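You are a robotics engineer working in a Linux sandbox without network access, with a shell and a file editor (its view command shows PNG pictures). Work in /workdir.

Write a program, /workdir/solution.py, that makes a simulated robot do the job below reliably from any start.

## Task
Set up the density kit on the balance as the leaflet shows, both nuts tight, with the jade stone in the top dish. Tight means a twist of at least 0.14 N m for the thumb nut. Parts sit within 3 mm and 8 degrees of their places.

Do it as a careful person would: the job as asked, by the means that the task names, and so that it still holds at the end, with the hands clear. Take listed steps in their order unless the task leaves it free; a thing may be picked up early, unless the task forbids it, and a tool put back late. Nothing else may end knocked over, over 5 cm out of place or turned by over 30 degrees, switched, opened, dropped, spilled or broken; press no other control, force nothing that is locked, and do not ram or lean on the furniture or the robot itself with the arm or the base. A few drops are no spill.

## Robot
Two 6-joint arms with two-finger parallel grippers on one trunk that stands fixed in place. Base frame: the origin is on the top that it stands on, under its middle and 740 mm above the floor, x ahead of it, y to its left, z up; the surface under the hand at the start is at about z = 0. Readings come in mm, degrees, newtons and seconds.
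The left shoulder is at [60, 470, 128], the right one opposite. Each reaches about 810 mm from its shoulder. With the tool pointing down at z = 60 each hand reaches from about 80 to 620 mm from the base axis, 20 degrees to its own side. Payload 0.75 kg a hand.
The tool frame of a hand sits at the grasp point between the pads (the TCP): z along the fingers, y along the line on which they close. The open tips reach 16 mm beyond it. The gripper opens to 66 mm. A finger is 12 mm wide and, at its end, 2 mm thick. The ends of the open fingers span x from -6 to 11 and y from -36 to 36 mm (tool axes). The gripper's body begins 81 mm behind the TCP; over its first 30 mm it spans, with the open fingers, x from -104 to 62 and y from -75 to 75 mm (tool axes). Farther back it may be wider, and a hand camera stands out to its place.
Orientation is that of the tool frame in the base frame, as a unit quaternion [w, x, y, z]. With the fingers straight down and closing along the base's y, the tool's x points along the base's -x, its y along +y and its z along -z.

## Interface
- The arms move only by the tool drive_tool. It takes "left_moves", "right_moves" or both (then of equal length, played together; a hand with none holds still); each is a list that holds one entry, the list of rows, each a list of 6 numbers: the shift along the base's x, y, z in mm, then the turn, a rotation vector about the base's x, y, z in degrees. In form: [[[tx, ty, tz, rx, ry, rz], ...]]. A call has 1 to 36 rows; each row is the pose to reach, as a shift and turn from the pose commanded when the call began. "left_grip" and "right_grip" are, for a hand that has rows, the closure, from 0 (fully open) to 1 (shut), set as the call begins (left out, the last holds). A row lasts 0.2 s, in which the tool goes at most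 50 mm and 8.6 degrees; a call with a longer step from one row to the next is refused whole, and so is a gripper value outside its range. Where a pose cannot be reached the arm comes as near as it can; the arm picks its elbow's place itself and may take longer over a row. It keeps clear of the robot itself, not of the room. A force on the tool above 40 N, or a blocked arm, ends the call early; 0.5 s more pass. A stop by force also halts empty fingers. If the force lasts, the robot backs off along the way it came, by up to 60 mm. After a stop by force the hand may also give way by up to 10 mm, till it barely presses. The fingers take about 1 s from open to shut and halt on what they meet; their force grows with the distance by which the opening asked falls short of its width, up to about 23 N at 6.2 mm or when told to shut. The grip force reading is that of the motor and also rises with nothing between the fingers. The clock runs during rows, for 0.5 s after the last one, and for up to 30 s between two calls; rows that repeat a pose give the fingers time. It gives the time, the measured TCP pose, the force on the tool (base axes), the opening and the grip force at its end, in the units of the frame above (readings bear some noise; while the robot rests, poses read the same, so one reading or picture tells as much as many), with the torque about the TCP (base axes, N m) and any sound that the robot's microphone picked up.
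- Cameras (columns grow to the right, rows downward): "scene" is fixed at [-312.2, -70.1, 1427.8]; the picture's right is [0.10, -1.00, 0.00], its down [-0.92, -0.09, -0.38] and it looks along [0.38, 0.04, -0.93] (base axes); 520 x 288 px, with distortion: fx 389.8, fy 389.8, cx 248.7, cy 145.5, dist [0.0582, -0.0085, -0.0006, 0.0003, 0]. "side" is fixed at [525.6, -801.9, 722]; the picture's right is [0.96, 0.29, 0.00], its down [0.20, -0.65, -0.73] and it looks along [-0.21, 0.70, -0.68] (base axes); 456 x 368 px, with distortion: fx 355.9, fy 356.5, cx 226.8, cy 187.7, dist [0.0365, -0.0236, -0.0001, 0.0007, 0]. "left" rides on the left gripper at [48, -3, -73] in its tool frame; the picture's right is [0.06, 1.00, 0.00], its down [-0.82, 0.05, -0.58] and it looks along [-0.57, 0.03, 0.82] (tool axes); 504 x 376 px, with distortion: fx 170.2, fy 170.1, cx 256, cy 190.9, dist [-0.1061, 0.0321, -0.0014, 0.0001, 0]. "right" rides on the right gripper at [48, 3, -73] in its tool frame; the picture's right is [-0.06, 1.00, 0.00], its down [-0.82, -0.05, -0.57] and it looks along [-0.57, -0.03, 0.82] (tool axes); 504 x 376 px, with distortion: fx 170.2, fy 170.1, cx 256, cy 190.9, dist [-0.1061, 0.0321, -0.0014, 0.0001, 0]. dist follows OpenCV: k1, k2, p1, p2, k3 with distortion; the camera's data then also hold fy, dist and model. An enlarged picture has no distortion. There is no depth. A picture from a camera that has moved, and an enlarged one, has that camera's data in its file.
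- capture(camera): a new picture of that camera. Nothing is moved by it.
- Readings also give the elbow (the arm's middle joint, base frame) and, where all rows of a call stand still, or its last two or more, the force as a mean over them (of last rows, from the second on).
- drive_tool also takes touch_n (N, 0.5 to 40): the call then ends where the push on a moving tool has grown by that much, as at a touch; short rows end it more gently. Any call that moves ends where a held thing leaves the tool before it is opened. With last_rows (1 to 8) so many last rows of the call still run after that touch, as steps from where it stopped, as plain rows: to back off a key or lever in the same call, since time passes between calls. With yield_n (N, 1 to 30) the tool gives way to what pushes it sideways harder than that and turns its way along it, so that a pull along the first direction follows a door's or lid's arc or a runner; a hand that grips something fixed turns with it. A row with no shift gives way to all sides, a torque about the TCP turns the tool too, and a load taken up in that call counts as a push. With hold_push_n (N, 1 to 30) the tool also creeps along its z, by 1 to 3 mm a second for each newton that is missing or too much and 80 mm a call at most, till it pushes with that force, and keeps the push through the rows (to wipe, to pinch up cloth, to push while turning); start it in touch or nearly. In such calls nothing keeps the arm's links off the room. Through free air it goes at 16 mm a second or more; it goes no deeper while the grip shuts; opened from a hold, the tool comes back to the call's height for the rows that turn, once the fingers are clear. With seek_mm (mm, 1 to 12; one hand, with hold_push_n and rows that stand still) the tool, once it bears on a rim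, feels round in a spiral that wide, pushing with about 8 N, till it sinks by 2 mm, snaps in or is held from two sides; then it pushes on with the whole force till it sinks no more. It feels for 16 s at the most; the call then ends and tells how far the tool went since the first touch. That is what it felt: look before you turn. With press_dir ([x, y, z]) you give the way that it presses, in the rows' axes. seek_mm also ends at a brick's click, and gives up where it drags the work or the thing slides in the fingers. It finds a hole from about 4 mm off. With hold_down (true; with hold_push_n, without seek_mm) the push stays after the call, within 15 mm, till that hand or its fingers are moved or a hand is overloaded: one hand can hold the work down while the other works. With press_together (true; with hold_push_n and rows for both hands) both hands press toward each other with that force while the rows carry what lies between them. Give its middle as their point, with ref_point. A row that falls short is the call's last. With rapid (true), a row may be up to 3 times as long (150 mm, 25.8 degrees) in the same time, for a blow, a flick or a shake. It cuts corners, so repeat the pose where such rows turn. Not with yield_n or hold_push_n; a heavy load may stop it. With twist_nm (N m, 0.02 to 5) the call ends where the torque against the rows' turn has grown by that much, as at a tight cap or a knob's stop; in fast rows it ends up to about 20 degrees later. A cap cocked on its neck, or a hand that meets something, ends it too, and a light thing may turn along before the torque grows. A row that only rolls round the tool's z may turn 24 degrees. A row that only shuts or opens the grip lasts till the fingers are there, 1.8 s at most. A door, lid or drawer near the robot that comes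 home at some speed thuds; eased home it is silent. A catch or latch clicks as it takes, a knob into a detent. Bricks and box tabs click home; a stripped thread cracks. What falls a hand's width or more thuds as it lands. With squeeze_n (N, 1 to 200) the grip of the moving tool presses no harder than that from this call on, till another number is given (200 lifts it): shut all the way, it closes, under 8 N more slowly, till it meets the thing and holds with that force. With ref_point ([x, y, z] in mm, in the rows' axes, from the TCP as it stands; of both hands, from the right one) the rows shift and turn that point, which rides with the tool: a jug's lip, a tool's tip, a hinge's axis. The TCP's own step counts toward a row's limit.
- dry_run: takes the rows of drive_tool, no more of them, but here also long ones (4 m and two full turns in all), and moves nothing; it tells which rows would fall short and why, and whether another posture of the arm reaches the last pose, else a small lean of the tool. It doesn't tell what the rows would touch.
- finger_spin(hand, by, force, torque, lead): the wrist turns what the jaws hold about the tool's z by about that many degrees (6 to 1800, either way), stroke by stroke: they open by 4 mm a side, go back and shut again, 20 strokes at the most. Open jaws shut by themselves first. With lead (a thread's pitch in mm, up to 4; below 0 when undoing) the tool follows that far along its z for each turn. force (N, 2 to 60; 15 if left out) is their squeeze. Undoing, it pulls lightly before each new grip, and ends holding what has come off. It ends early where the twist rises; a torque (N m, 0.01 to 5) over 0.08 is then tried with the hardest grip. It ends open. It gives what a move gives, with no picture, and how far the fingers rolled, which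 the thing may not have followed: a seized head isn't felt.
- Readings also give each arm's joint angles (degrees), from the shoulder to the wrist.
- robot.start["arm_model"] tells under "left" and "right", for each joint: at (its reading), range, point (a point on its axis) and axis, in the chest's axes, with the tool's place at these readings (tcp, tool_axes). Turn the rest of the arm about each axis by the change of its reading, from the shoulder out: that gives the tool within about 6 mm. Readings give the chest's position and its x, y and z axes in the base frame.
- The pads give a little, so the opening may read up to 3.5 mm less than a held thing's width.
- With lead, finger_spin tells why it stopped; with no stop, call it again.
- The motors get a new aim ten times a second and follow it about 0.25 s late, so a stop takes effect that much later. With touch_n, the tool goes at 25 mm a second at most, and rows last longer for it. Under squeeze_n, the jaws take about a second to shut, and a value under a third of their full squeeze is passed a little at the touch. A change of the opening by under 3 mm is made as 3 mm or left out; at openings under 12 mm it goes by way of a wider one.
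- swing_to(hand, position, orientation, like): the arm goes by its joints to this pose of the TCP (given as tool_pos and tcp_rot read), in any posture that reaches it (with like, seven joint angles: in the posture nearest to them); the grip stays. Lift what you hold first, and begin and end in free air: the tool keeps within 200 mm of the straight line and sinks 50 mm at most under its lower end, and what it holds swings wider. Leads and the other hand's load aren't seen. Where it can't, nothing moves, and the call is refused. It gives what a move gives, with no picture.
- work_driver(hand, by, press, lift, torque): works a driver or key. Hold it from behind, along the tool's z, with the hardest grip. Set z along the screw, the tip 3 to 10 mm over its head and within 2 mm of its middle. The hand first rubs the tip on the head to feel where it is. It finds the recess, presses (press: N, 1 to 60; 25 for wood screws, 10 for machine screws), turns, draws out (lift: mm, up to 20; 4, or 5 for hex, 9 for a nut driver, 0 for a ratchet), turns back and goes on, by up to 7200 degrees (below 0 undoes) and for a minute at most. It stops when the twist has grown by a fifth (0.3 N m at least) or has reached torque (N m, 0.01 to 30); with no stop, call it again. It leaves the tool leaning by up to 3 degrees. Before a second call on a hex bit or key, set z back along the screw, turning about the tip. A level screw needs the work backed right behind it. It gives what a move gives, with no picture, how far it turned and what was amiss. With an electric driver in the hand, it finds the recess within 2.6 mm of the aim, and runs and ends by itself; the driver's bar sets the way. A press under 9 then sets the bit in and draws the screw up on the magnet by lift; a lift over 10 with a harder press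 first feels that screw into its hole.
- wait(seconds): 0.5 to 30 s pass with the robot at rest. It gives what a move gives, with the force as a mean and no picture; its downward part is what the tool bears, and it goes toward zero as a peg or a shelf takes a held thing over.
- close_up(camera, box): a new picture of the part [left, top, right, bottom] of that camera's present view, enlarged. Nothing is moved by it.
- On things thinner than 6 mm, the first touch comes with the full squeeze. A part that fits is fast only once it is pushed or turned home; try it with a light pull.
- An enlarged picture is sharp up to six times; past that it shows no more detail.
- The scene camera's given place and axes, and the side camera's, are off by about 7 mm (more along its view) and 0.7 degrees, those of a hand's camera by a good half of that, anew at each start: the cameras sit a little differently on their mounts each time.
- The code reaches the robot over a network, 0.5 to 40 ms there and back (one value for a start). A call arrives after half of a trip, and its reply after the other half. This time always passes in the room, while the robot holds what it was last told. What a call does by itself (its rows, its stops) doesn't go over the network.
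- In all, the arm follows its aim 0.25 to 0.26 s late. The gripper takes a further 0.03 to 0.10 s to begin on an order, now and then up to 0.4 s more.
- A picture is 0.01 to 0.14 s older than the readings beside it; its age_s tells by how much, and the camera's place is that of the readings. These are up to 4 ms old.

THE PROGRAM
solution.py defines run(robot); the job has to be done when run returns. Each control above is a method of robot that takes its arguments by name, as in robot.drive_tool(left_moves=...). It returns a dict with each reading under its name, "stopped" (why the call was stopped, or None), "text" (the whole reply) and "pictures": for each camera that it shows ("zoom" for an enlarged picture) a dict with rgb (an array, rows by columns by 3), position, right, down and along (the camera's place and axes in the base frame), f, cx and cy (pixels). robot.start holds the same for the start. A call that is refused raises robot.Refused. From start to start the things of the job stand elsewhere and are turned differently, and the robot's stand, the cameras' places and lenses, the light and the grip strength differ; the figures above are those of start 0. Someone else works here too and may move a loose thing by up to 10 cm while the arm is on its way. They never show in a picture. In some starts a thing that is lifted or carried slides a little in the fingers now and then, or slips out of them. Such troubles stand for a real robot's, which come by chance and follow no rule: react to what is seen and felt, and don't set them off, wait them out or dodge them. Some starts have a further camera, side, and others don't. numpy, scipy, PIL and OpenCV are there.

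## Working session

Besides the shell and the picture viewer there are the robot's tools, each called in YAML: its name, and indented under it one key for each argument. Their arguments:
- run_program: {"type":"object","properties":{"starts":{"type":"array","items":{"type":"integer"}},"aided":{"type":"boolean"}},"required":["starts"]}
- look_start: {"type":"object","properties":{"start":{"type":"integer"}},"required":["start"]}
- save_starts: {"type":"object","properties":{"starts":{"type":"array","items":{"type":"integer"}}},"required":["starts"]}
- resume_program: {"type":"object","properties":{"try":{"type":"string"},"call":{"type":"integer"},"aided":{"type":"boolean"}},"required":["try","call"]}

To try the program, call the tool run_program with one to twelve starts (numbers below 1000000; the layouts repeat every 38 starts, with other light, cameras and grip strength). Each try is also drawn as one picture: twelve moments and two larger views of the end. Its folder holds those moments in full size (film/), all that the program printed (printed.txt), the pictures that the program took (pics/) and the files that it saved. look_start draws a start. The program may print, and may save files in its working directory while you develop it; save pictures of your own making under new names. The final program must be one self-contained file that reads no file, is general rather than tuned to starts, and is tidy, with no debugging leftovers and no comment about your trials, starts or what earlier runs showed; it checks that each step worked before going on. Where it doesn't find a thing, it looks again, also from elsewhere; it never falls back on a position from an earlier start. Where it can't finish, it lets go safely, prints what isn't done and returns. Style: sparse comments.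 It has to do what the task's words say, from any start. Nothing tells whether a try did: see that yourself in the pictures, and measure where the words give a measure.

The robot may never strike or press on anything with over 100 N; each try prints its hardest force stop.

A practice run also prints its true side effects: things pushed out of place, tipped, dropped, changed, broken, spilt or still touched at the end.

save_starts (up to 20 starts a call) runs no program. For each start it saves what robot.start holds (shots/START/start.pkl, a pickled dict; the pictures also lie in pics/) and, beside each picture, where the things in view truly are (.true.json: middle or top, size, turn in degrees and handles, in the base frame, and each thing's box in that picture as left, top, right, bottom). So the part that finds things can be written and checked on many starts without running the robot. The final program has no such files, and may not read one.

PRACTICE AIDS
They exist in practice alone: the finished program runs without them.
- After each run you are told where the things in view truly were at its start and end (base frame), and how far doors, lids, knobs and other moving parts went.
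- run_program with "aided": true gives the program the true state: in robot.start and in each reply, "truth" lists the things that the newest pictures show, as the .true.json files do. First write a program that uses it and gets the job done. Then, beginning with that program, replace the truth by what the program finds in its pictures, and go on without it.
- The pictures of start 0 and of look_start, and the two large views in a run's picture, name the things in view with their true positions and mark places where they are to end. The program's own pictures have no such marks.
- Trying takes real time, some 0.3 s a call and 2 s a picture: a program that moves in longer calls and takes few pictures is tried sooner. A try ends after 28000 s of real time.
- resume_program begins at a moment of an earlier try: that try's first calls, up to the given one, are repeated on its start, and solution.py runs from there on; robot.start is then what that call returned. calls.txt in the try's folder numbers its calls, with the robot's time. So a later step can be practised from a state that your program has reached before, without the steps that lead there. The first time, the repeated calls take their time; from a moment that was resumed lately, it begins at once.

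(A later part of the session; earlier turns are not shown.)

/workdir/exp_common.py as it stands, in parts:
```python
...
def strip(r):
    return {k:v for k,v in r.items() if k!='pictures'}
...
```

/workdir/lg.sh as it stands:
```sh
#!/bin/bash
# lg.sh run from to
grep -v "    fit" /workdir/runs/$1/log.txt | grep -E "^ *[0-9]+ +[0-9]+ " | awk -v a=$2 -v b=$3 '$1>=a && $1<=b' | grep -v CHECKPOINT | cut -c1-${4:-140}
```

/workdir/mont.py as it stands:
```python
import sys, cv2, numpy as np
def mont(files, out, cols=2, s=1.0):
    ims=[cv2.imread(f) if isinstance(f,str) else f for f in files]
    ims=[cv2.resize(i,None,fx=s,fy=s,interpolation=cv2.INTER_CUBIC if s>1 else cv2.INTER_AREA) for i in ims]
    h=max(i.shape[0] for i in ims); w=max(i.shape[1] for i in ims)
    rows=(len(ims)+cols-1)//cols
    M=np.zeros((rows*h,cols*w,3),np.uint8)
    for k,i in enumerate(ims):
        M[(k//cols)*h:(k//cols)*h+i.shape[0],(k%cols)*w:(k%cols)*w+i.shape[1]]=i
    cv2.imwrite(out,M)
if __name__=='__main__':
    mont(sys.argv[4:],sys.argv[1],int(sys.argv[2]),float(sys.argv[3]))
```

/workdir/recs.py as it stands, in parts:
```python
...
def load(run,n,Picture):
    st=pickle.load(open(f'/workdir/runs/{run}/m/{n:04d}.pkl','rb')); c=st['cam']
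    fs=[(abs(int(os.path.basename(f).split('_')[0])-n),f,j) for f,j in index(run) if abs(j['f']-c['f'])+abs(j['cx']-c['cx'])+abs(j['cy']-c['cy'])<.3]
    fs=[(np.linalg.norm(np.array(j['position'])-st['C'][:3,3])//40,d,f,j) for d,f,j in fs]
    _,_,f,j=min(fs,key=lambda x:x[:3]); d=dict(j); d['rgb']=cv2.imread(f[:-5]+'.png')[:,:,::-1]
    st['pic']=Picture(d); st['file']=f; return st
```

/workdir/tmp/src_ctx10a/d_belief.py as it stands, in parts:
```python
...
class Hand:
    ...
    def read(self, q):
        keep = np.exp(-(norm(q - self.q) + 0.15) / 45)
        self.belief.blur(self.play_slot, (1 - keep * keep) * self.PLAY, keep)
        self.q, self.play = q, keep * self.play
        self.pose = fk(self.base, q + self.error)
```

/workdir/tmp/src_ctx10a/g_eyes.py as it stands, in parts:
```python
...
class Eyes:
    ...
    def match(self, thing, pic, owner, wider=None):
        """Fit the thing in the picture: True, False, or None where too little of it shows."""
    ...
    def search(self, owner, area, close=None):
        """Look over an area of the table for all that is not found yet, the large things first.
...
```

View /workdir/runs/032_start4/film.png

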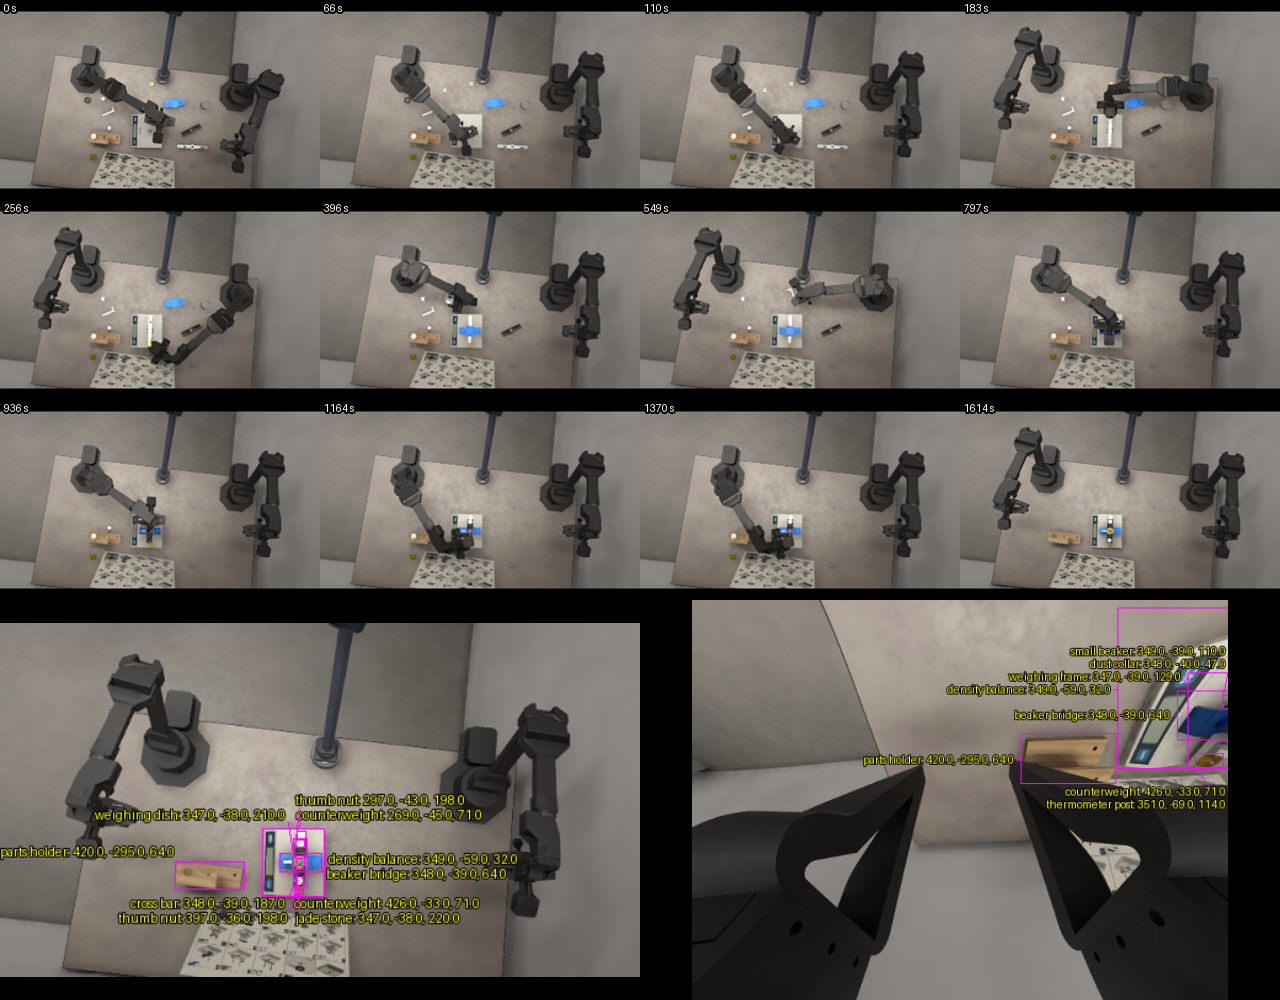

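```bash
cd /workdir && cat > tmp/nuts3.py <<'E'
import re,sys,glob,numpy as np,pickle
for d in sorted(glob.glob('/workdir/runs/%s_*'%sys.argv[1])):
    L=open(d+'/log.txt').read().split('\n'); seq=[]; out=[]; back=[]; side=''
    C=pickle.load(open(d+'/calls.pkl','rb'))
    full={s:np.median([r[s+'_finger_force'] for n,nm,k,r in C if k.get(s+'_grip')==1 and k.get('squeeze_n')==200] or [0]) for s in ('left','right')}
    for l in L:
        m=re.search(r"insert (\w+) nut q (.*)",l)
        if m: side=m[1]+' '+m[2]
        if '=== STEP' in l and seq: out.append((side,seq,back)); seq=[]; back=[]
        m=re.search(r"swivel> (\S+)\.\.(\S+) went (\S+) twist (\S+) w (\S+) F .* grip (\S+)",l)
        if m: (seq if float(m[2])>float(m[1]) else back).append((float(m[3]),float(m[4]),float(m[6])))
    for side,s,b in out:
        s=np.array(s);b=np.array(b); fr=s[np.cumsum(s[:,0])<2100,1]
        print(d.split('/')[-1][4:],'full %.1f used %.1f'%(full[side.split()[0]],s[-1,2]),'cw %.3f±%.3f  open ccw %.3f±%.3f'%(fr.mean(),fr.std(),b[:,1].mean(),b[:,1].std()),'top',np.sort(s[:,1])[-3:],side)
E
python3 tmp/nuts3.py 032; python3 - <<'E'
import pickle
C=pickle.load(open('/workdir/runs/032_start14/calls.pkl','rb'))
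n=[i for i,c in enumerate(C) if c[2].get('squeeze_n')==24][-1]
print(C[n+12][3]['text'])
E
```

```text
start13 full 20.9 used 20.8 cw -0.011±0.048  open ccw -0.025±0.022 top [0.16 0.21 0.21] right [ 47.  30.  53.  28.  85. -68.]
start13 full 20.9 used 20.7 cw 0.034±0.021  open ccw -0.011±0.019 top [0.2  0.23 0.24] right [  52.   19.   66.   -0.   94. -123.]
start14 full 33.1 used 21.4 cw 0.051±0.023  open ccw -0.014±0.013 top [0.16 0.19 0.25] right [ 59.  32.  46.  10.  96. -56.]
start14 full 33.1 used 20.0 cw 0.019±0.046  open ccw -0.001±0.028 top [0.2  0.22 0.22] right [  50.   18.   69.   17.   98. -109.]
start15 full 32.9 used 21.4 cw 0.018±0.036  open ccw -0.013±0.023 top [0.19 0.23 0.23] left [-62.  35.  48.  32.  77. -59.]
start15 full 32.9 used 20.9 cw 0.043±0.033  open ccw -0.014±0.014 top [0.2  0.23 0.25] right [ 42.  34.  43.  11. 100. -71.]
start17 full 29.1 used 21.9 cw -0.032±0.040  open ccw -0.016±0.028 top [0.12 0.15 0.25] left [ -70.   26.   59.   22.  102. -107.]
start17 full 28.9 used 21.6 cw 0.049±0.015  open ccw -0.016±0.015 top [0.2  0.2  0.22] right [  64.   28.   53.   -1.   99. -125.]
start19 full 24.1 used 24.4 cw 0.012±0.032  open ccw -0.016±0.019 top [0.16 0.23 0.27] right [ 50.  30.  51.  16.  93. -64.]
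start19 full 24.1 used 24.4 cw 0.044±0.014  open ccw -0.020±0.017 top [0.16 0.21 0.24] right [  50.   15.   73.   -0.   92. -125.]
start3 full 31.9 used 21.4 cw 0.026±0.028  open ccw -0.020±0.024 top [0.16 0.2  0.25] right [  62.   21.   63.   -1.   95. -130.]
start3 full 31.9 used 20.7 cw 0.037±0.043  open ccw -0.020±0.020 top [0.14 0.2  0.25] right [ 47.  33.  45.  10.  98. -67.]
start4 full 33.1 used 19.8 cw 0.051±0.037  open ccw -0.020±0.019 top [0.17 0.22 0.22] right [  61.   27.   54.   -0.   99. -124.]
start4 full 33.1 used 19.5 cw 0.030±0.040  open ccw -0.016±0.025 top [0.18 0.21 0.27] right [ 40.  28.  59.  34.  80. -71.]
start8 full 29.9 used 24.1 cw 0.030±0.021  open ccw -0.013±0.020 top [0.14 0.22 0.24] right [  58.   14.   76.   -9.   86. -117.]
start8 full 29.9 used 23.1 cw 0.061±0.032  open ccw -0.007±0.020 top [0.18 0.2  0.24] right [ 40.  29.  53.  15.  89. -57.]
start9 full 31.8 used 20.6 cw 0.037±0.024  open ccw -0.021±0.015 top [0.17 0.2  0.21] left [ -49.   26.   55.   -0.   98. -125.]
start9 full 32.0 used 22.6 cw 0.037±0.027  open ccw -0.004±0.026 top [0.17 0.2  0.27] right [ 53.  30.  50.   8.  80. -21.]
clock: 1506.9
left_tool_pos: [300.4, 463.2, 300.7]
left_tcp_rot: [0.055, -0.002, 0.998, 0.011]
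left_force: [0.8, -0.3, 0.2]
left_mean force: [0.06, 0.07, 0.17]
left_torque: [0.0, -0.01, -0.01]
left_grip_width: 44.8
left_finger_force: 0.1
left_joint angles: [3.0, -24.8, 0.0, 100.6, -1.7, 98.0, 2.9]
left_elbow: [-11.8, 474.1, 425.0]
right_tool_pos: [295.6, -99.4, 212.8]
right_tcp_rot: [0.15, -0.481, 0.86, 0.075]
right_force: [4.8, 5.9, -0.4]
right_mean force: [4.29, 6.04, 0.05]
right_torque: [-0.12, 0.13, 0.06]
right_grip_width: 20.8
right_finger_force: 18.6
right_joint angles: [57.8, 2.8, 0.0, 91.7, -0.7, 66.3, -0.5]
right_elbow: [99.1, -407.0, 425.0]
right joints allow a turn about the tool's z of: [170.0, -170.0]
chest position: [-0.0, 0.0, 128.1]
chest axes: [[1.0, 0.0, 0.0], [0.0, 1.0, 0.0], [0.0, 0.0, 1.0]]
```

```bash
cd /workdir && ./lg.sh 032_start4 1500 1700 170 | head -90
```

```text
1537  1178 pick right post tilt 0 q [80. 25. 96. -0. 58. 50.]
1542  1185 settle> True [ 0.61  0.1   1.53 -1.61  1.1   0.04]
1547  1196 STOPPED stopped in row 10 (right hand): the force on the tool passed its limit at 43 N (the readings are from after the stop); the commanded pose is now the me
1547  1196 TROUBLE Trouble('the right arm was stopped: stopped in row 10 (right hand): the force on the tool passed its limit at 43 N (the readings are from after the sto
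1549  1199 === STEP (6, 'post') clock 512.6
1549  1202 lose post
1549  1202 TROUBLE Trouble('no grip brings the post to its place') fetch<mount<advance
1551  1209 === STEP (6, 'post') clock 518.5
1554  1218 look_at> right [120 -60   5] d340
1560  1225   FOUND post right 0.57 [126. -61.   5.] yaw -150 lean 89
1560  1225 searched right missing []
1613  1239 pick left post tilt 0 q [-82.  40.  71.   0.  70.  67.]
1620  1257 settle> True [ 2.08 -0.06 -0.44  0.33  1.08  0.18]
1625  1267 settle> True [-1.3  -1.23  1.27  0.15  0.07 -0.23]
1625  1267 close_on [-1.71  0.47 -1.3   0.16  0.01  0.24]
1626  1269 close_on> width 6.7
1628  1273 hand_over [215.73 117.49 325.58]
1642  1312 settle> True [0.66 0.3  0.07 0.12 0.11 0.11]
1642  1312 close_on [-0.64 -0.07  0.38 -0.15  0.1   0.07]
1643  1313 close_on> width 6.7
1647  1321 insert right post q [ 47.  17.  84.  17.  66. -54.]
1649  1332     CATCH UP post 0.54 -> 0.59 n58 [ 0.13  0.05 -1.48 -1.31 -0.13  0.08]
1649  1332 see_seat> miss [ 0.8  -1.52] h 31.4 yaw 0.3 tilt 1.7 sd [0.3 0.4 0.6] F [2.0, 2.5, 2.1]
1650  1335 see_seat> miss [ 0.53 -1.1 ] h 31.0 yaw 0.4 tilt 1.1 sd [0.2 0.3 0.5] F [2.0, 2.5, 2.1]
1653  1345     CATCH UP post 0.64 -> 0.68 n81 [-0.1  -0.46  1.1   1.11  0.02 -0.01]
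1653  1345 see_seat> miss [-0.76 -2.05] h 22.0 yaw -0.4 tilt 1.2 sd [0.2 0.9 1.7] F [1.0, 1.4, 3.3]
1655  1353 see_seat> miss [ 0.81 -0.41] h 19.9 yaw 0.2 tilt 0.4 sd [0.1 0.8 1.6] F [2.0, 1.3, 2.9]
1657  1360 see_seat> miss [0.29 0.06] h 12.6 yaw 0.1 tilt 0.3 sd [0.1 1.  1.5] F [0.7, -0.2, 3.5]
1661  1379 see_seat> miss [0.13 0.34] h 1.5 yaw -0.0 tilt 0.2 sd [0.1 1.  1.5] F [1.0, -3.0, 8.2]
1661  1379 sink> 1.5
1663  1395 see_seat> miss [0.26 0.  ] h 1.7 yaw 0.1 tilt 0.2 sd [0.1 1.2 1.4] F [1.8, -0.9, 13.3]
1665  1409 see_seat> miss [0.46 0.1 ] h 1.8 yaw -0.1 tilt 0.2 sd [0.1 1.3 1.4] F [1.1, -3.2, 12.7]
1670  1427 see_kit> frame [-0.11 -0.57 -1.03  0.29 -0.01 -0.36]
1670  1427 confirm> post [ 0.   0.  -0.  -0.7 -0.   0.1]
1670  1427 === STEP (7, 'thermometer') clock 638.1
1670  1428 pick right thermometer tilt 20 q [ 24.   2. 106.   3.  52.  -8.]
1674  1437     CATCH UP holder 0.20 -> 0.66 n565 [ -4.82 -29.63   0.21  -0.3    0.1    0.22]
1674  1438 TROUBLE Trouble('the thermometer has been moved') pick<fetch<mount<advance
1676  1442 === STEP (7, 'thermometer') clock 648.9
1676  1442 pick right thermometer tilt 20 q [ 32.  -1. 109. -13.  55.  38.]
1681  1452 settle> True [-0.64 -0.59 -0.32  0.13 -0.36 -0.04]
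1684  1457 settle> True [-0.09  1.    0.4   0.01  0.04  0.01]
1684  1457 close_on [-0.06  1.   -0.4  -0.01  0.04 -0.01]
1685  1458 close_on> width 8.5
1689  1467 insert right thermometer q [ 54.  16.  81.   4.  63. -14.]
1691  1477 see_seat> miss [ 0.05 -0.31] h 91.7 yaw 0.0 tilt 0.4 sd [0.4 0.2 0.6] F [6.3, 8.5, 4.5]
1692  1481 see_seat> miss [-0.12 -0.32] h 91.4 yaw 0.0 tilt 0.5 sd [0.3 0.1 0.5] F [6.3, 8.5, 4.5]
1695  1491 see_seat> miss [-0.68  0.25] h 72.2 yaw -0.0 tilt 0.3 sd [0.2 0.1 0.5] F [6.5, 7.3, 4.2]
1697  1500 see_seat> miss [-0.01 -0.87] h 64.6 yaw 0.0 tilt 0.2 sd [0.2 0.1 0.5] F [6.3, 7.9, 4.0]
```

```bash
cd /workdir && for s in 13 15; do echo == $s; grep -v "    fit" runs/032_start$s/log.txt | awk '/STEP \(5/{p=1} /STEP \(6/{p=0} p' | grep -v -E "CHECKPOINT|see_seat|settle|see_kit" | cut -c1-150; done
```

```text
== 13
 983  1110 === STEP (5, 'beaker') clock 483.7
1036  1125 pick left beaker tilt 5 q [-90.  -9. 135.  -4.  51.  47.]
1046  1156 close_on [-1.04  0.37  0.28  0.19 -0.04 -0.13]
1047  1159 close_on> width 50.6
1049  1164 put_down [180.01   0.03   0.03]
1546  1327 pick left beaker tilt 20 q [-76.  19.  99.   1.  41.  -1.]
1555  1341 close_on [-0.61  0.23 -0.51  0.11 -0.16  0.29]
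1556  1344 close_on> width 49.9
1558  1348 put_down [  90.13 -120.05    0.1 ]
1560  1355     CATCH UP beaker 0.46 -> 0.72 n335 [ 1.39  0.08 -4.85  0.02 -1.93 -0.01]
2320  1581 pick left beaker tilt 20 q [-85.  39.  65.  -8.  57.  24.]
2329  1595 close_on [ 0.44 -0.34  0.61 -0.42 -0.06  0.  ]
2330  1598 close_on> width 49.9
2332  1602 put_down [210.29  89.78   0.27]
2334  1608     CATCH UP beaker 0.40 -> 0.69 n333 [ 1.5   0.13 -7.23  0.16 -1.86 -0.01]
2446  1641 pick left beaker tilt 21 q [-67.   7. 118.  -5.  35.  11.]
2454  1652 close_on [ 0.6   0.55  0.36  0.17 -0.05 -0.19]
2455  1654 close_on> width 49.9
2457  1659 put_down [ 150.2  -120.44    0.36]
2465  1675 lose beaker
2465  1675 TROUBLE Trouble('no grip brings the beaker to its place') fetch<mount<advance
2467  1677 === STEP (5, 'beaker') clock 652.4
2470  1682 look_at> left [ 150 -120    5] d340
2476  1685   FOUND beaker left 0.52 [ 152. -122.   35.] yaw -0 lean 0
2476  1685 searched left missing []
2505  1691 pick right beaker tilt 0 q [ 75.   9. 112.  -0.  59.   0.]
2514  1710 close_on [ 0.1  -0.66  0.79 -0.04  0.05 -0.18]
2515  1712 close_on> width 50.6
2517  1717 insert right beaker q [ 55.  31.  64.   0.  86. -62.]
2527  1756 sink> 0.3
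2532  1770 confirm> beaker [   0.4   -0.     0.1   -0.2    0.3 -150. ]
== 15
 296   845 === STEP (5, 'beaker') clock 445.8
 345   857 pick left beaker tilt 20 q [-15.  -9. 137.  -9.  33.  22.]
 354   875 close_on [ 0.44 -0.48  0.25  0.15 -0.15 -0.07]
 355   877 close_on> width 50.4
 357   882 put_down [  90.02 -119.97    0.03]
 796  1050 pick left beaker tilt 20 q [-85.  40.  64.  -8.  57.  24.]
 804  1061 close_on [-0.13  0.47  0.41 -0.1  -0.44  0.01]
 805  1063 close_on> width 50.4
 807  1068 put_down [209.96  59.98   0.03]
1014  1137 pick left beaker tilt 20 q [-68.  12. 111.  -4.  37.   9.]
1022  1151 close_on [ 0.93  0.02  0.44 -0.02  0.31  0.24]
1023  1154 close_on> width 50.4
1025  1158 put_down [  89.88 -120.06    0.1 ]
1466  1320 pick left beaker tilt 20 q [-85.  40.  64.  -9.  57.  24.]
1478  1340 close_on [-0.45 -1.17 -0.55 -0.38 -0.15 -0.3 ]
1479  1342 close_on> width 50.2
1481  1347 put_down [209.89  59.79   0.18]
1489  1366 lose beaker
1489  1366 TROUBLE Trouble('no grip brings the beaker to its place') fetch<mount<advance
1491  1368 === STEP (5, 'beaker') clock 600.1
1494  1374 look_at> left [210  60   5] d340
1500  1377 searched left missing ['beaker']
1502  1384 look_at> left [180 210   5] d340
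1506  1386   FOUND beaker left 0.54 [208.  58.  35.] yaw 0 lean 0
1506  1386 searched left missing []
1536  1392 pick right beaker tilt 5 q [74. 41. 60.  0. 74. -1.]
1545  1408 close_on [-0.16 -0.98  0.93  0.02  0.01  0.14]
1546  1410 close_on> width 50.7
1548  1414 insert right beaker q [49. 42. 45. -1. 89.  7.]
1563  1470 confirm> beaker [  0.3  -0.3   0.    0.3  -0.1 135. ]
```

```bash
cd /workdir && ./lg.sh 032_start4 200 1540 150 | awk '/STEP \(6/{p=1} p' | grep -v -E "see_seat|see_kit" | head -40; python3 - <<'E'
import pickle,numpy as np
C=pickle.load(open('/workdir/runs/032_start4/calls.pkl','rb'))
for n,nm,k,r in C:
    if 1538<=n<=1549 and nm!='dry_run':
        print(n,nm,{a:(np.array(b[0])[-1].round(1).tolist(),len(b[0])) if 'moves' in a else b for a,b in k.items() if a!='box'},r.get('right_tool_pos'),r.get('right_force'),r.get('left_tool_pos'),r.get('right_elbow'), r['text'][:200] if nm=='drive_tool' and not r['text'].startswith('clock') else '')
E
```

```text
1251  1058 === STEP (6, 'post') clock 447.9
1327  1078 pick right post tilt 0 q [ 33.  -1. 137.   0.  45.  94.]
1333  1093 settle> True [-1.53 -0.97 -1.21 -0.11 -0.16  0.28]
1336  1098 settle> True [ 0.89 -0.64  0.96  0.1  -0.23  0.09]
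1336  1098 close_on [-0.99  0.4  -0.97 -0.25 -0.03 -0.09]
1337  1099 close_on> width 6.9
1339  1104 put_down [153.8  -29.08   4.1 ]
1342  1117 settle> True [ 0.05  1.42  0.3  -0.04  0.22 -0.27]
1537  1178 pick right post tilt 0 q [80. 25. 96. -0. 58. 50.]
1538 drive_tool {'right_moves': ([0.0, 0.0, 0.0, 0.0, 0.0, 0.0], 1), 'right_grip': 0.6060606060606061, 'squeeze_n': 200} [137.3, -39.1, 50.4] [0.3, 2.1, -2.3] [293.6, 457.0, 300.0] [91.0, -303.0, 382.3] 
1539 drive_tool {'right_moves': ([-1.0, -5.9, 10.3, -0.1, 0.8, 0.1], 4)} [135.8, -42.5, 61.8] [1.4, 6.8, -2.3] [293.6, 457.0, 300.0] [89.9, -311.0, 387.9] 
1540 close_up {'camera': 'right'} None None None None 
1541 drive_tool {'right_moves': ([-1.4, -2.0, -42.7, 1.2, -0.4, -0.1], 9)} [136.1, -43.1, 35.4] [-0.2, 2.1, 2.7] [293.6, 457.0, 300.0] [90.1, -307.9, 385.2] 
1542 close_up {'camera': 'right'} None None None None 
1543 drive_tool {'right_moves': ([-1.2, -0.2, -18.4, 1.4, -1.2, -0.2], 7)} [135.6, -43.6, 17.7] [0.7, 1.3, 14.1] [293.6, 457.0, 300.0] [90.0, -303.9, 383.0] 
1544 close_up {'camera': 'right'} None None None None 
1545 drive_tool {'right_moves': ([1.8, 0.0, -6.7, 0.2, 0.6, -0.1], 5)} [135.8, -43.7, 17.9] [-1.9, -4.3, 20.8] [293.6, 457.0, 300.0] [89.7, -305.8, 384.1] 
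1546 drive_tool {'right_moves': ([-2.4, 1.3, -6.4, -0.5, -0.1, -0.1], 10)} [138.8, -42.1, 17.8] [1.9, -7.4, 28.5] [293.6, 457.0, 300.0] [90.0, -305.1, 383.9] 
1547 drive_tool {'right_moves': ([-3.4, -1.3, -7.0, -1.0, 1.0, -0.1], 10)} [138.0, -41.3, 17.9] [-0.7, -3.7, 2.3] [293.5, 457.0, 300.0] [91.1, -303.9, 383.0] 
1548 drive_tool {'right_moves': ([0.0, 0.0, 0.0, 0.0, 0.0, 0.0], 1), 'right_grip': 0.6090909090909091, 'squeeze_n': 200} [138.0, -41.3, 18.0] [0.0, -2.4, 0.1] [293.5, 457.0, 300.0] [91.1, -303.9, 383.0] 
1549 drive_tool {'right_moves': ([0.2, 4.0, 39.7, 2.0, -0.3, 0.2], 7)} [137.9, -40.2, 44.2] [-0.1, -0.4, -4.6] [293.5, 457.0, 300.0] [89.0, -316.0, 390.9] 
```

```bash
cd /workdir && cat v.py | head -20; python3 v.py 032_start4 1538-1550 3 0.6; ls runs/032_start4/film | head -20
```

```text
import sys,glob
from mont import mont
run=sys.argv[1]; fs=sorted(glob.glob(f'runs/{run}/v/*.jpg')); sel=[]
for a in sys.argv[2].split(','):
    lo,hi=(a.split('-')*2)[:2]; sel+=[f for f in fs if int(lo)<=int(f[-8:-4])<=int(hi)]
mont(sel,'tmp/a.png',int(sys.argv[3]) if len(sys.argv)>3 else 4,float(sys.argv[4]) if len(sys.argv)>4 else .62)
00_0s.png
01_66s.png
02_110s.png
03_183s.png
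04_256s.png
05_396s.png
06_549s.png
07_797s.png
08_936s.png
09_1164s.png
10_1370s.png
11_1614s.png
```

View /workdir/tmp/a.png

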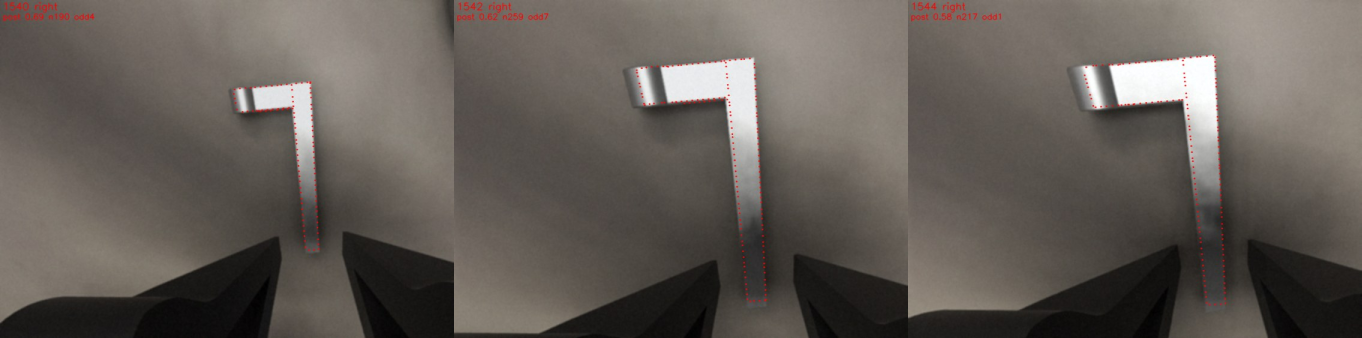

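```bash
cd /workdir && awk '$1>=1339 && $1<=1346 || $1>=1537 && $1<=1549' runs/032_start4/log.txt | cut -c1-150
```

```text
1339  1104     fit post 0.63 n190 odd 0.7 [ 0.02  0.17  0.37 -0.13  0.49  0.22]
1339  1104 put_down [153.8  -29.08   4.1 ]
1341  1113     fit post 0.66 n190 odd 5.4 [ 0.46 -0.26 -0.24 -0.05 -1.19 -1.27]
1342  1117 settle> True [ 0.05  1.42  0.3  -0.04  0.22 -0.27]
1537  1178 pick right post tilt 0 q [80. 25. 96. -0. 58. 50.]
1540  1182     fit post 0.69 n190 odd 3.9 [ 4.1  -0.43 -0.08  0.27  2.05 -2.78]
1542  1185     fit post 0.62 n259 odd 6.5 [ 0.97 -0.61  0.02 -0.08  1.77 -0.76]
1542  1185 settle> True [ 0.61  0.1   1.53 -1.61  1.1   0.04]
1544  1188     fit post 0.58 n217 odd 1.3 [-0.33 -0.32 -0.22  0.04 -0.64 -0.6 ]
1547  1196 STOPPED stopped in row 10 (right hand): the force on the tool passed its limit at 43 N (the readings are from after the stop); the commande
1547  1196 TROUBLE Trouble('the right arm was stopped: stopped in row 10 (right hand): the force on the tool passed its limit at 43 N (the readings ar
1549  1199 CHECKPOINT 6_1549 call 1549
1549  1199 === STEP (6, 'post') clock 512.6
1549  1202 lose post
1549  1202 TROUBLE Trouble('no grip brings the post to its place') fetch<mount<advance
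```

```bash
cd /workdir && cat > tmp/fz.py <<'E'
import re,sys,glob,numpy as np,pickle
allp=[]
for d in sorted(glob.glob('/workdir/runs/%s_*'%sys.argv[1])):
    C=pickle.load(open(d+'/calls.pkl','rb')); ev=[]
    for l in open(d+'/log.txt'):
        m=re.match(r" *(\d+) +\d+ (pick|close_on>|insert|put_down|hand_over|confirm>|swivel>|=== STEP) ?(.*)",l)
        if m: ev.append((int(m[1]),m[2],m[3][:22]))
    seg={}
    for n,nm,k,r in C:
        if nm!='drive_tool': continue
        s='left' if 'left_moves' in k else 'right'; F=np.array(r[s+'_force'])
        e=[x for x in ev if x[0]<n][-1:] or [(0,'','')]
        seg.setdefault(e[0],[]).append((F[2],np.hypot(*F[:2]),n))
    print(d.split('/')[-1],end=': ')
    for e,v in seg.items():
        v=np.array(v)
        if e[1]=='pick': allp.append(v[:,0].max())
        if v[:,0].max()>(13 if e[1]=='pick' else 22) or v[:,0].min()<-20 or v[:,1].max()>24: print('[%s %s z%.0f/%.0f xy%.0f @%d]'%(e[1],e[2].strip(),v[:,0].max(),v[:,0].min(),v[:,1].max(),v[np.abs(v[:,:2]).max(1).argmax(),2]),end=' ')
    print()
print(np.percentile(allp,[10,50,75,90,95,99]).round(1),len(allp))
E
python3 tmp/fz.py 032; python3 tmp/fz.py 015
```

```text
032_start13: 
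032_start14: 
032_start15: 
032_start17: 
032_start19: 
032_start3: 
032_start4: [pick right post tilt 0 q [ z21/-4 xy11 @1337] [pick right post tilt 0 q [8 z28/-5 xy8 @1546] [pick left bar tilt 10 q [-4 z16/0 xy6 @1824] 
032_start8: [pick right post tilt 20 q [ z20/2 xy9 @1699] [pick right post tilt 0 q [ z37/0 xy13 @1738] [pick left bar tilt 10 q [-5 z17/2 xy5 @1928] 
032_start9: 
[ 3.4  6.3  7.7  9.9 12.3 23.8] 163
015_start0: 
015_start1: 
015_start10: [pick right post tilt 24 q [ z18/-4 xy7 @240] [put_down [ 300.   -420.      3. z24/-5 xy7 @246] 
015_start11: 
015_start12: 
015_start16: 
015_start18: 
015_start2: 
015_start5: 
015_start6: 
015_start7: 
015_start9: 
[ 3.3  5.8  7.4  9.  10.1 12.4] 155
```

```bash
cd /workdir && echo "== 9"; ./lg.sh 032_start9 690 775 130; echo "== 14"; ./lg.sh 032_start14 470 560 130
```

```text
== 9
 690  1987 settle> True [ 0.08  0.42  0.33 -0.12  0.34  0.12]
 694  1994 settle> True [-0.51 -0.97 -0.5  -0.33  0.18 -0.2 ]
 694  1994 close_on [ 1.11  0.23  0.05 -0.    0.36  0.22]
 695  1995 close_on> width 20.5
 697  2000 insert right nut q [ 50.  35.  42.  18.  88. -53.]
 699  2010     CATCH UP nut 0.21 -> 0.71 n78 [-0.33 -0.1  -2.88 -0.06  0.26 -0.03]
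 699  2010 see_seat> miss [-0.58  3.14] h 23.0 yaw 0.0 tilt 0.1 sd [0.7 0.3 0.6] F [-8.4, -11.9, -8.4]
 700  2013 see_seat> miss [-0.06  3.1 ] h 23.0 yaw 0.0 tilt 0.4 sd [0.4 0.2 0.4] F [-8.4, -11.9, -8.4]
 703  2021 see_seat> miss [ 0.15 -0.71] h 9.8 yaw -0.0 tilt 0.3 sd [0.4 0.2 0.3] F [11.7, 13.0, 6.7]
 705  2027 see_seat> miss [0.05 1.11] h 12.6 yaw 0.0 tilt 0.8 sd [0.4 0.1 0.3] F [12.4, 14.0, 6.6]
 707  2034 see_seat> miss [0.48 0.84] h 11.8 yaw 0.0 tilt 0.9 sd [0.3 0.1 0.3] F [11.2, 13.7, 5.8]
 709  2040 see_seat> miss [-0.84  0.77] h 11.9 yaw 0.0 tilt 1.0 sd [0.3 0.1 0.3] F [12.1, 13.3, 6.3]
 711  2046 see_seat> miss [-0.83 -0.47] h 11.6 yaw 0.0 tilt 0.9 sd [0.3 0.1 0.3] F [11.3, 13.3, 6.7]
 713  2052 see_seat> miss [-0.24 -0.38] h 10.7 yaw 0.0 tilt 0.7 sd [0.3 0.1 0.3] F [11.2, 13.3, 5.7]
 715  2059 see_seat> miss [-0.67  0.28] h 12.0 yaw 0.0 tilt 0.8 sd [0.3 0.1 0.3] F [3.9, 4.2, -0.4]
 717  2065 see_seat> miss [-0.4  -1.69] h 13.2 yaw 0.0 tilt 1.0 sd [0.3 0.1 0.3] F [11.5, 13.0, 5.7]
 719  2071 see_seat> miss [0.78 1.27] h 13.2 yaw 0.0 tilt 0.5 sd [0.4 0.2 0.3] F [0.6, 1.1, -2.7]
 721  2077     CATCH UP nut 0.53 -> 0.57 n150 [-0.96  0.11  1.03  0.19  0.21  0.03]
 721  2077 see_seat> miss [-1.   -1.09] h 12.7 yaw 0.0 tilt 0.7 sd [0.4 0.2 0.3] F [10.8, 14.2, 5.6]
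 723  2083 see_seat> miss [ 0.8  -1.17] h 12.7 yaw 0.0 tilt 0.6 sd [0.4 0.1 0.3] F [11.2, 14.2, 6.2]
 725  2089 see_seat> miss [0.08 0.5 ] h 12.2 yaw 0.0 tilt 0.8 sd [0.3 0.1 0.3] F [12.2, 13.8, 6.3]
 727  2100 see_seat> miss [-0.33 -0.89] h 11.4 yaw 0.0 tilt 0.9 sd [0.3 0.1 0.3] F [9.1, 10.5, 4.3]
 729  2106 see_seat> miss [0.68 0.01] h 12.4 yaw 0.0 tilt 1.0 sd [0.3 0.1 0.3] F [12.1, 13.9, 6.3]
 731  2112 see_seat> miss [-0.31  0.13] h 12.1 yaw 0.0 tilt 0.9 sd [0.3 0.1 0.2] F [6.4, 6.8, 2.4]
 733  2118 see_seat> miss [-3.39  0.51] h 11.6 yaw 0.0 tilt 0.9 sd [0.3 0.1 0.3] F [12.0, 14.5, 5.5]
 735  2124 see_seat> miss [-2.22  0.69] h 12.5 yaw -0.0 tilt 1.1 sd [0.3 0.1 0.3] F [11.5, 14.3, 6.2]
 737  2130 see_seat> miss [-1.53 -0.63] h 12.3 yaw 0.0 tilt 0.7 sd [0.4 0.2 0.3] F [11.6, 13.5, 6.0]
 739  2136 see_seat> miss [-1.19  0.51] h 14.6 yaw 0.0 tilt 0.8 sd [0.3 0.1 0.3] F [9.9, 13.8, 6.1]
 741  2142 see_seat> miss [0.46 0.37] h 12.6 yaw 0.0 tilt 1.0 sd [0.3 0.1 0.3] F [10.0, 12.7, 5.2]
 743  2148     CATCH UP nut 0.52 -> 0.57 n151 [-1.11  0.02  0.96 -0.01  0.53  0.01]
 743  2148 see_seat> miss [-1.21  2.25] h 13.4 yaw 0.0 tilt 0.4 sd [0.4 0.2 0.3] F [11.5, 13.4, 6.5]
 745  2154 see_seat> miss [ 2.92 -0.57] h 13.0 yaw 0.0 tilt 0.7 sd [0.4 0.1 0.3] F [11.1, 14.7, 5.5]
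 747  2161 see_seat> miss [ 2.12 -0.53] h 11.7 yaw 0.0 tilt 1.0 sd [0.3 0.1 0.3] F [11.4, 13.2, 5.7]
 749  2167 see_seat> miss [-0.76  1.77] h 13.4 yaw 0.0 tilt 1.0 sd [0.3 0.1 0.3] F [2.5, 1.7, -1.5]
 751  2173 see_seat> miss [-1.96 -1.49] h 11.4 yaw 0.0 tilt 1.0 sd [0.3 0.1 0.3] F [11.9, 13.2, 6.9]
 753  2179 see_seat> miss [ 0.73 -1.66] h 12.3 yaw 0.0 tilt 0.9 sd [0.3 0.1 0.3] F [6.7, 7.6, 2.8]
 753  2179 TROUBLE Trouble('the right arm does not reach that far') line<slide<draw_out<insert<mount<advance
 753  2179 === STEP (10, 'nut') clock 1004.0
 754  2181 insert right nut q [ 53.  30.  50.   8.  80. -21.]
 756  2185 see_seat> miss [-0.32  0.25] h 38.8 yaw 0.0 tilt 0.6 sd [0.4 0.2 0.4] F [5.1, 5.8, 0.6]
 757  2188 see_seat> miss [0.48 0.3 ] h 38.8 yaw 0.0 tilt 0.6 sd [0.3 0.2 0.3] F [5.1, 5.8, 0.6]
 760  2197 see_seat> miss [-1.   -0.07] h 11.7 yaw -0.0 tilt 0.3 sd [0.3 0.1 0.3] F [8.8, 13.9, 6.0]
 762  2203 see_seat> miss [-0.02  0.71] h 4.9 yaw -0.0 tilt 0.2 sd [0.3 0.1 0.3] F [8.4, 12.0, 4.1]
 764  2209 see_seat> miss [0.53 0.01] h -3.1 yaw -0.0 tilt 0.5 sd [0.3 0.1 0.3] F [1.9, 2.6, 2.8]
 764  2209 sink> -3.1
 766  2229 swivel> 0..75 went 75 twist 0.06 w 20.5 F [-5.4, -13.6, -5.8] grip 31.5
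 769  2236 swivel> 75..0 went 285 twist 0.01 w 36.5 F [-8.4, -9.9, -5.9] grip 0.0
 770  2238 see_kit> frame [ 0.67 -0.02  1.68 -0.22 -0.56 -2.01]
 770  2238     CATCH UP nut 0.59 -> 0.65 n172 [-0.39  0.07 -3.11  0.64 -0.95  0.  ]
 773  2244 settle> True [ 0.24 -0.71  0.23  0.1  -0.24 -0.33]
 775  2260 swivel> 0..75 went 75 twist 0.01 w 20.9 F [-5.6, -14.0, -0.3] grip 21.5
== 14
 472   857 settle> True [-0.89  1.28 -1.14  0.21  0.1  -0.13]
 475   860 settle> True [ 0.18 -0.2  -0.99  0.36 -0.03  0.18]
 475   860 close_on [ 0.   -0.28  1.   -0.39 -0.03 -0.12]
 476   862 close_on> width 50.8
 478   866 insert left beaker q [-66.  42.  44.   1.  84.  -3.]
 480   885 see_seat> miss [-1.47  1.41] h 26.6 yaw 0.0 tilt 0.1 sd [0.3 0.2 0.4] F [-4.7, 11.3, -3.7]
 481   888 see_seat> miss [-1.26  1.42] h 26.6 yaw 0.0 tilt 0.4 sd [0.2 0.1 0.4] F [-4.7, 11.3, -3.7]
 484   898 see_seat> miss [-0.17 -0.2 ] h 13.0 yaw -0.0 tilt 0.0 sd [0.2 0.1 0.4] F [4.0, -9.2, 0.6]
 486   905 see_seat> miss [0.4 0.4] h 6.0 yaw 0.0 tilt 0.4 sd [0.2 0.1 0.4] F [6.7, -14.5, 2.7]
 488   913 see_seat> miss [ 0.46 -0.4 ] h 6.4 yaw 0.0 tilt 0.4 sd [0.2 0.1 0.3] F [5.0, -13.4, 1.7]
 490   921 see_seat> miss [-0.09 -0.14] h 5.6 yaw 0.0 tilt 0.4 sd [0.2 0.1 0.3] F [6.5, -14.8, 1.7]
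 492   928 see_seat> miss [-0.2   0.06] h 5.2 yaw 0.0 tilt 0.4 sd [0.2 0.1 0.3] F [6.2, -14.3, 2.4]
 494   936 see_seat> miss [-0.59  0.26] h 6.9 yaw 0.0 tilt 0.3 sd [0.2 0.1 0.3] F [5.8, -14.6, 2.5]
 496   944 see_seat> miss [-0.31 -0.97] h 6.0 yaw 0.0 tilt 0.4 sd [0.2 0.1 0.3] F [5.9, -13.9, 1.8]
 498   951 see_seat> miss [1.08 1.26] h 5.6 yaw 0.0 tilt 0.4 sd [0.2 0.1 0.3] F [6.1, -15.1, 2.3]
 500   957 see_seat> miss [-1.6  1.6] h 5.9 yaw 0.0 tilt 0.2 sd [0.2 0.1 0.3] F [6.0, -15.1, 2.8]
 502   965 see_seat> miss [ 1.8  -1.12] h 5.8 yaw 0.0 tilt 0.6 sd [0.2 0.1 0.3] F [5.4, -14.4, 2.9]
 504   973 see_seat> miss [-1.78 -0.42] h 7.1 yaw 0.0 tilt 0.5 sd [0.2 0.1 0.3] F [5.1, -13.6, 2.4]
 506   981 see_seat> miss [-0.09  1.28] h 5.8 yaw 0.0 tilt 0.6 sd [0.2 0.1 0.3] F [5.6, -14.6, 1.5]
 508   989 see_seat> miss [-0.26 -1.08] h 5.5 yaw 0.0 tilt 0.3 sd [0.2 0.1 0.3] F [5.4, -14.1, 1.6]
 510   997 see_seat> miss [ 2.22 -0.16] h 6.2 yaw -0.0 tilt 0.4 sd [0.2 0.1 0.3] F [6.1, -14.1, 2.2]
 512  1005 see_seat> miss [-0.47 -2.19] h 5.8 yaw -0.0 tilt 0.4 sd [0.2 0.1 0.3] F [5.0, -14.0, 1.5]
 514  1012 see_seat> miss [0.89 1.27] h 5.0 yaw 0.0 tilt 0.4 sd [0.2 0.1 0.3] F [6.3, -14.5, 3.0]
 516  1020 see_seat> miss [-1.84  0.23] h 7.6 yaw 0.0 tilt 0.4 sd [0.2 0.1 0.3] F [5.2, -13.7, 2.2]
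 518  1026 see_seat> miss [ 1.41 -0.76] h 8.2 yaw 0.0 tilt 0.1 sd [0.2 0.1 0.3] F [4.9, -13.2, 3.0]
 520  1033 see_seat> miss [-0.95  1.83] h 5.4 yaw 0.0 tilt 0.3 sd [0.2 0.1 0.3] F [6.6, -14.6, 2.4]
 522  1041 see_seat> miss [-1.74 -2.03] h 6.8 yaw 0.0 tilt 0.4 sd [0.2 0.1 0.3] F [6.0, -13.8, 3.0]
 524  1048 see_seat> miss [ 0.67 -1.26] h 5.6 yaw 0.0 tilt 0.3 sd [0.2 0.1 0.3] F [6.4, -14.6, 1.5]
 526  1055 see_seat> miss [1.73 0.81] h 5.9 yaw 0.0 tilt 0.3 sd [0.2 0.1 0.3] F [4.8, -10.7, 0.4]
 528  1062 see_seat> miss [1.17 1.49] h 5.1 yaw 0.0 tilt 0.5 sd [0.2 0.1 0.3] F [6.3, -14.9, 2.0]
 530  1071 see_seat> miss [ 1.59 -1.73] h 6.1 yaw 0.0 tilt 0.6 sd [0.2 0.1 0.3] F [6.4, -14.6, 2.7]
 532  1080 see_seat> miss [-2.59 -0.87] h 6.6 yaw 0.0 tilt 0.3 sd [0.2 0.1 0.3] F [5.2, -13.3, 1.3]
 534  1088 see_seat> miss [-2.34  1.84] h 6.6 yaw 0.0 tilt 0.3 sd [0.2 0.1 0.3] F [5.9, -14.3, 3.2]
 536  1096 TROUBLE Trouble('the beaker does not go in') insert<mount<advance
 536  1096 === STEP (5, 'beaker') clock 552.9
 537  1097 insert left beaker q [-66.  43.  42.   1.  85.  -3.]
 539  1102 see_seat> miss [-0.19 -0.09] h 30.2 yaw 0.0 tilt 0.1 sd [0.2 0.1 0.3] F [0.1, -1.1, 2.5]
 540  1105 see_seat> miss [ 0.01 -0.17] h 29.9 yaw 0.0 tilt 0.1 sd [0.2 0.1 0.3] F [0.1, -1.1, 2.5]
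 543  1117 see_seat> miss [0.56 0.06] h 14.5 yaw 0.0 tilt 0.5 sd [0.2 0.1 0.4] F [6.7, -14.3, 2.3]
 545  1125 see_seat> miss [ 0.8  -0.64] h 4.1 yaw -0.0 tilt 0.6 sd [0.2 0.1 0.3] F [6.8, -14.7, 2.6]
 547  1133 see_seat> miss [-0.73  0.62] h 5.7 yaw 0.0 tilt 0.2 sd [0.2 0.1 0.3] F [6.4, -13.8, 2.1]
 549  1141 see_seat> miss [ 0.72 -0.46] h 4.3 yaw -0.0 tilt 0.4 sd [0.2 0.1 0.3] F [6.2, -14.6, 1.5]
 551  1149 see_seat> miss [0.04 0.25] h 4.3 yaw 0.0 tilt 0.2 sd [0.2 0.1 0.3] F [5.9, -14.5, 2.5]
 553  1157 see_seat> miss [-0.11  0.28] h 4.9 yaw 0.0 tilt 0.3 sd [0.2 0.1 0.3] F [6.1, -14.1, 3.2]
 555  1164 see_seat> miss [-0.31  0.31] h 3.4 yaw 0.0 tilt 0.3 sd [0.2 0.1 0.3] F [6.8, -14.8, 2.2]
 558  1173 see_seat> miss [-0.72 -1.02] h 1.2 yaw -0.0 tilt 0.3 sd [0.2 0.1 0.3] F [-1.2, 1.4, 6.9]
 558  1173 sink> 1.2
```

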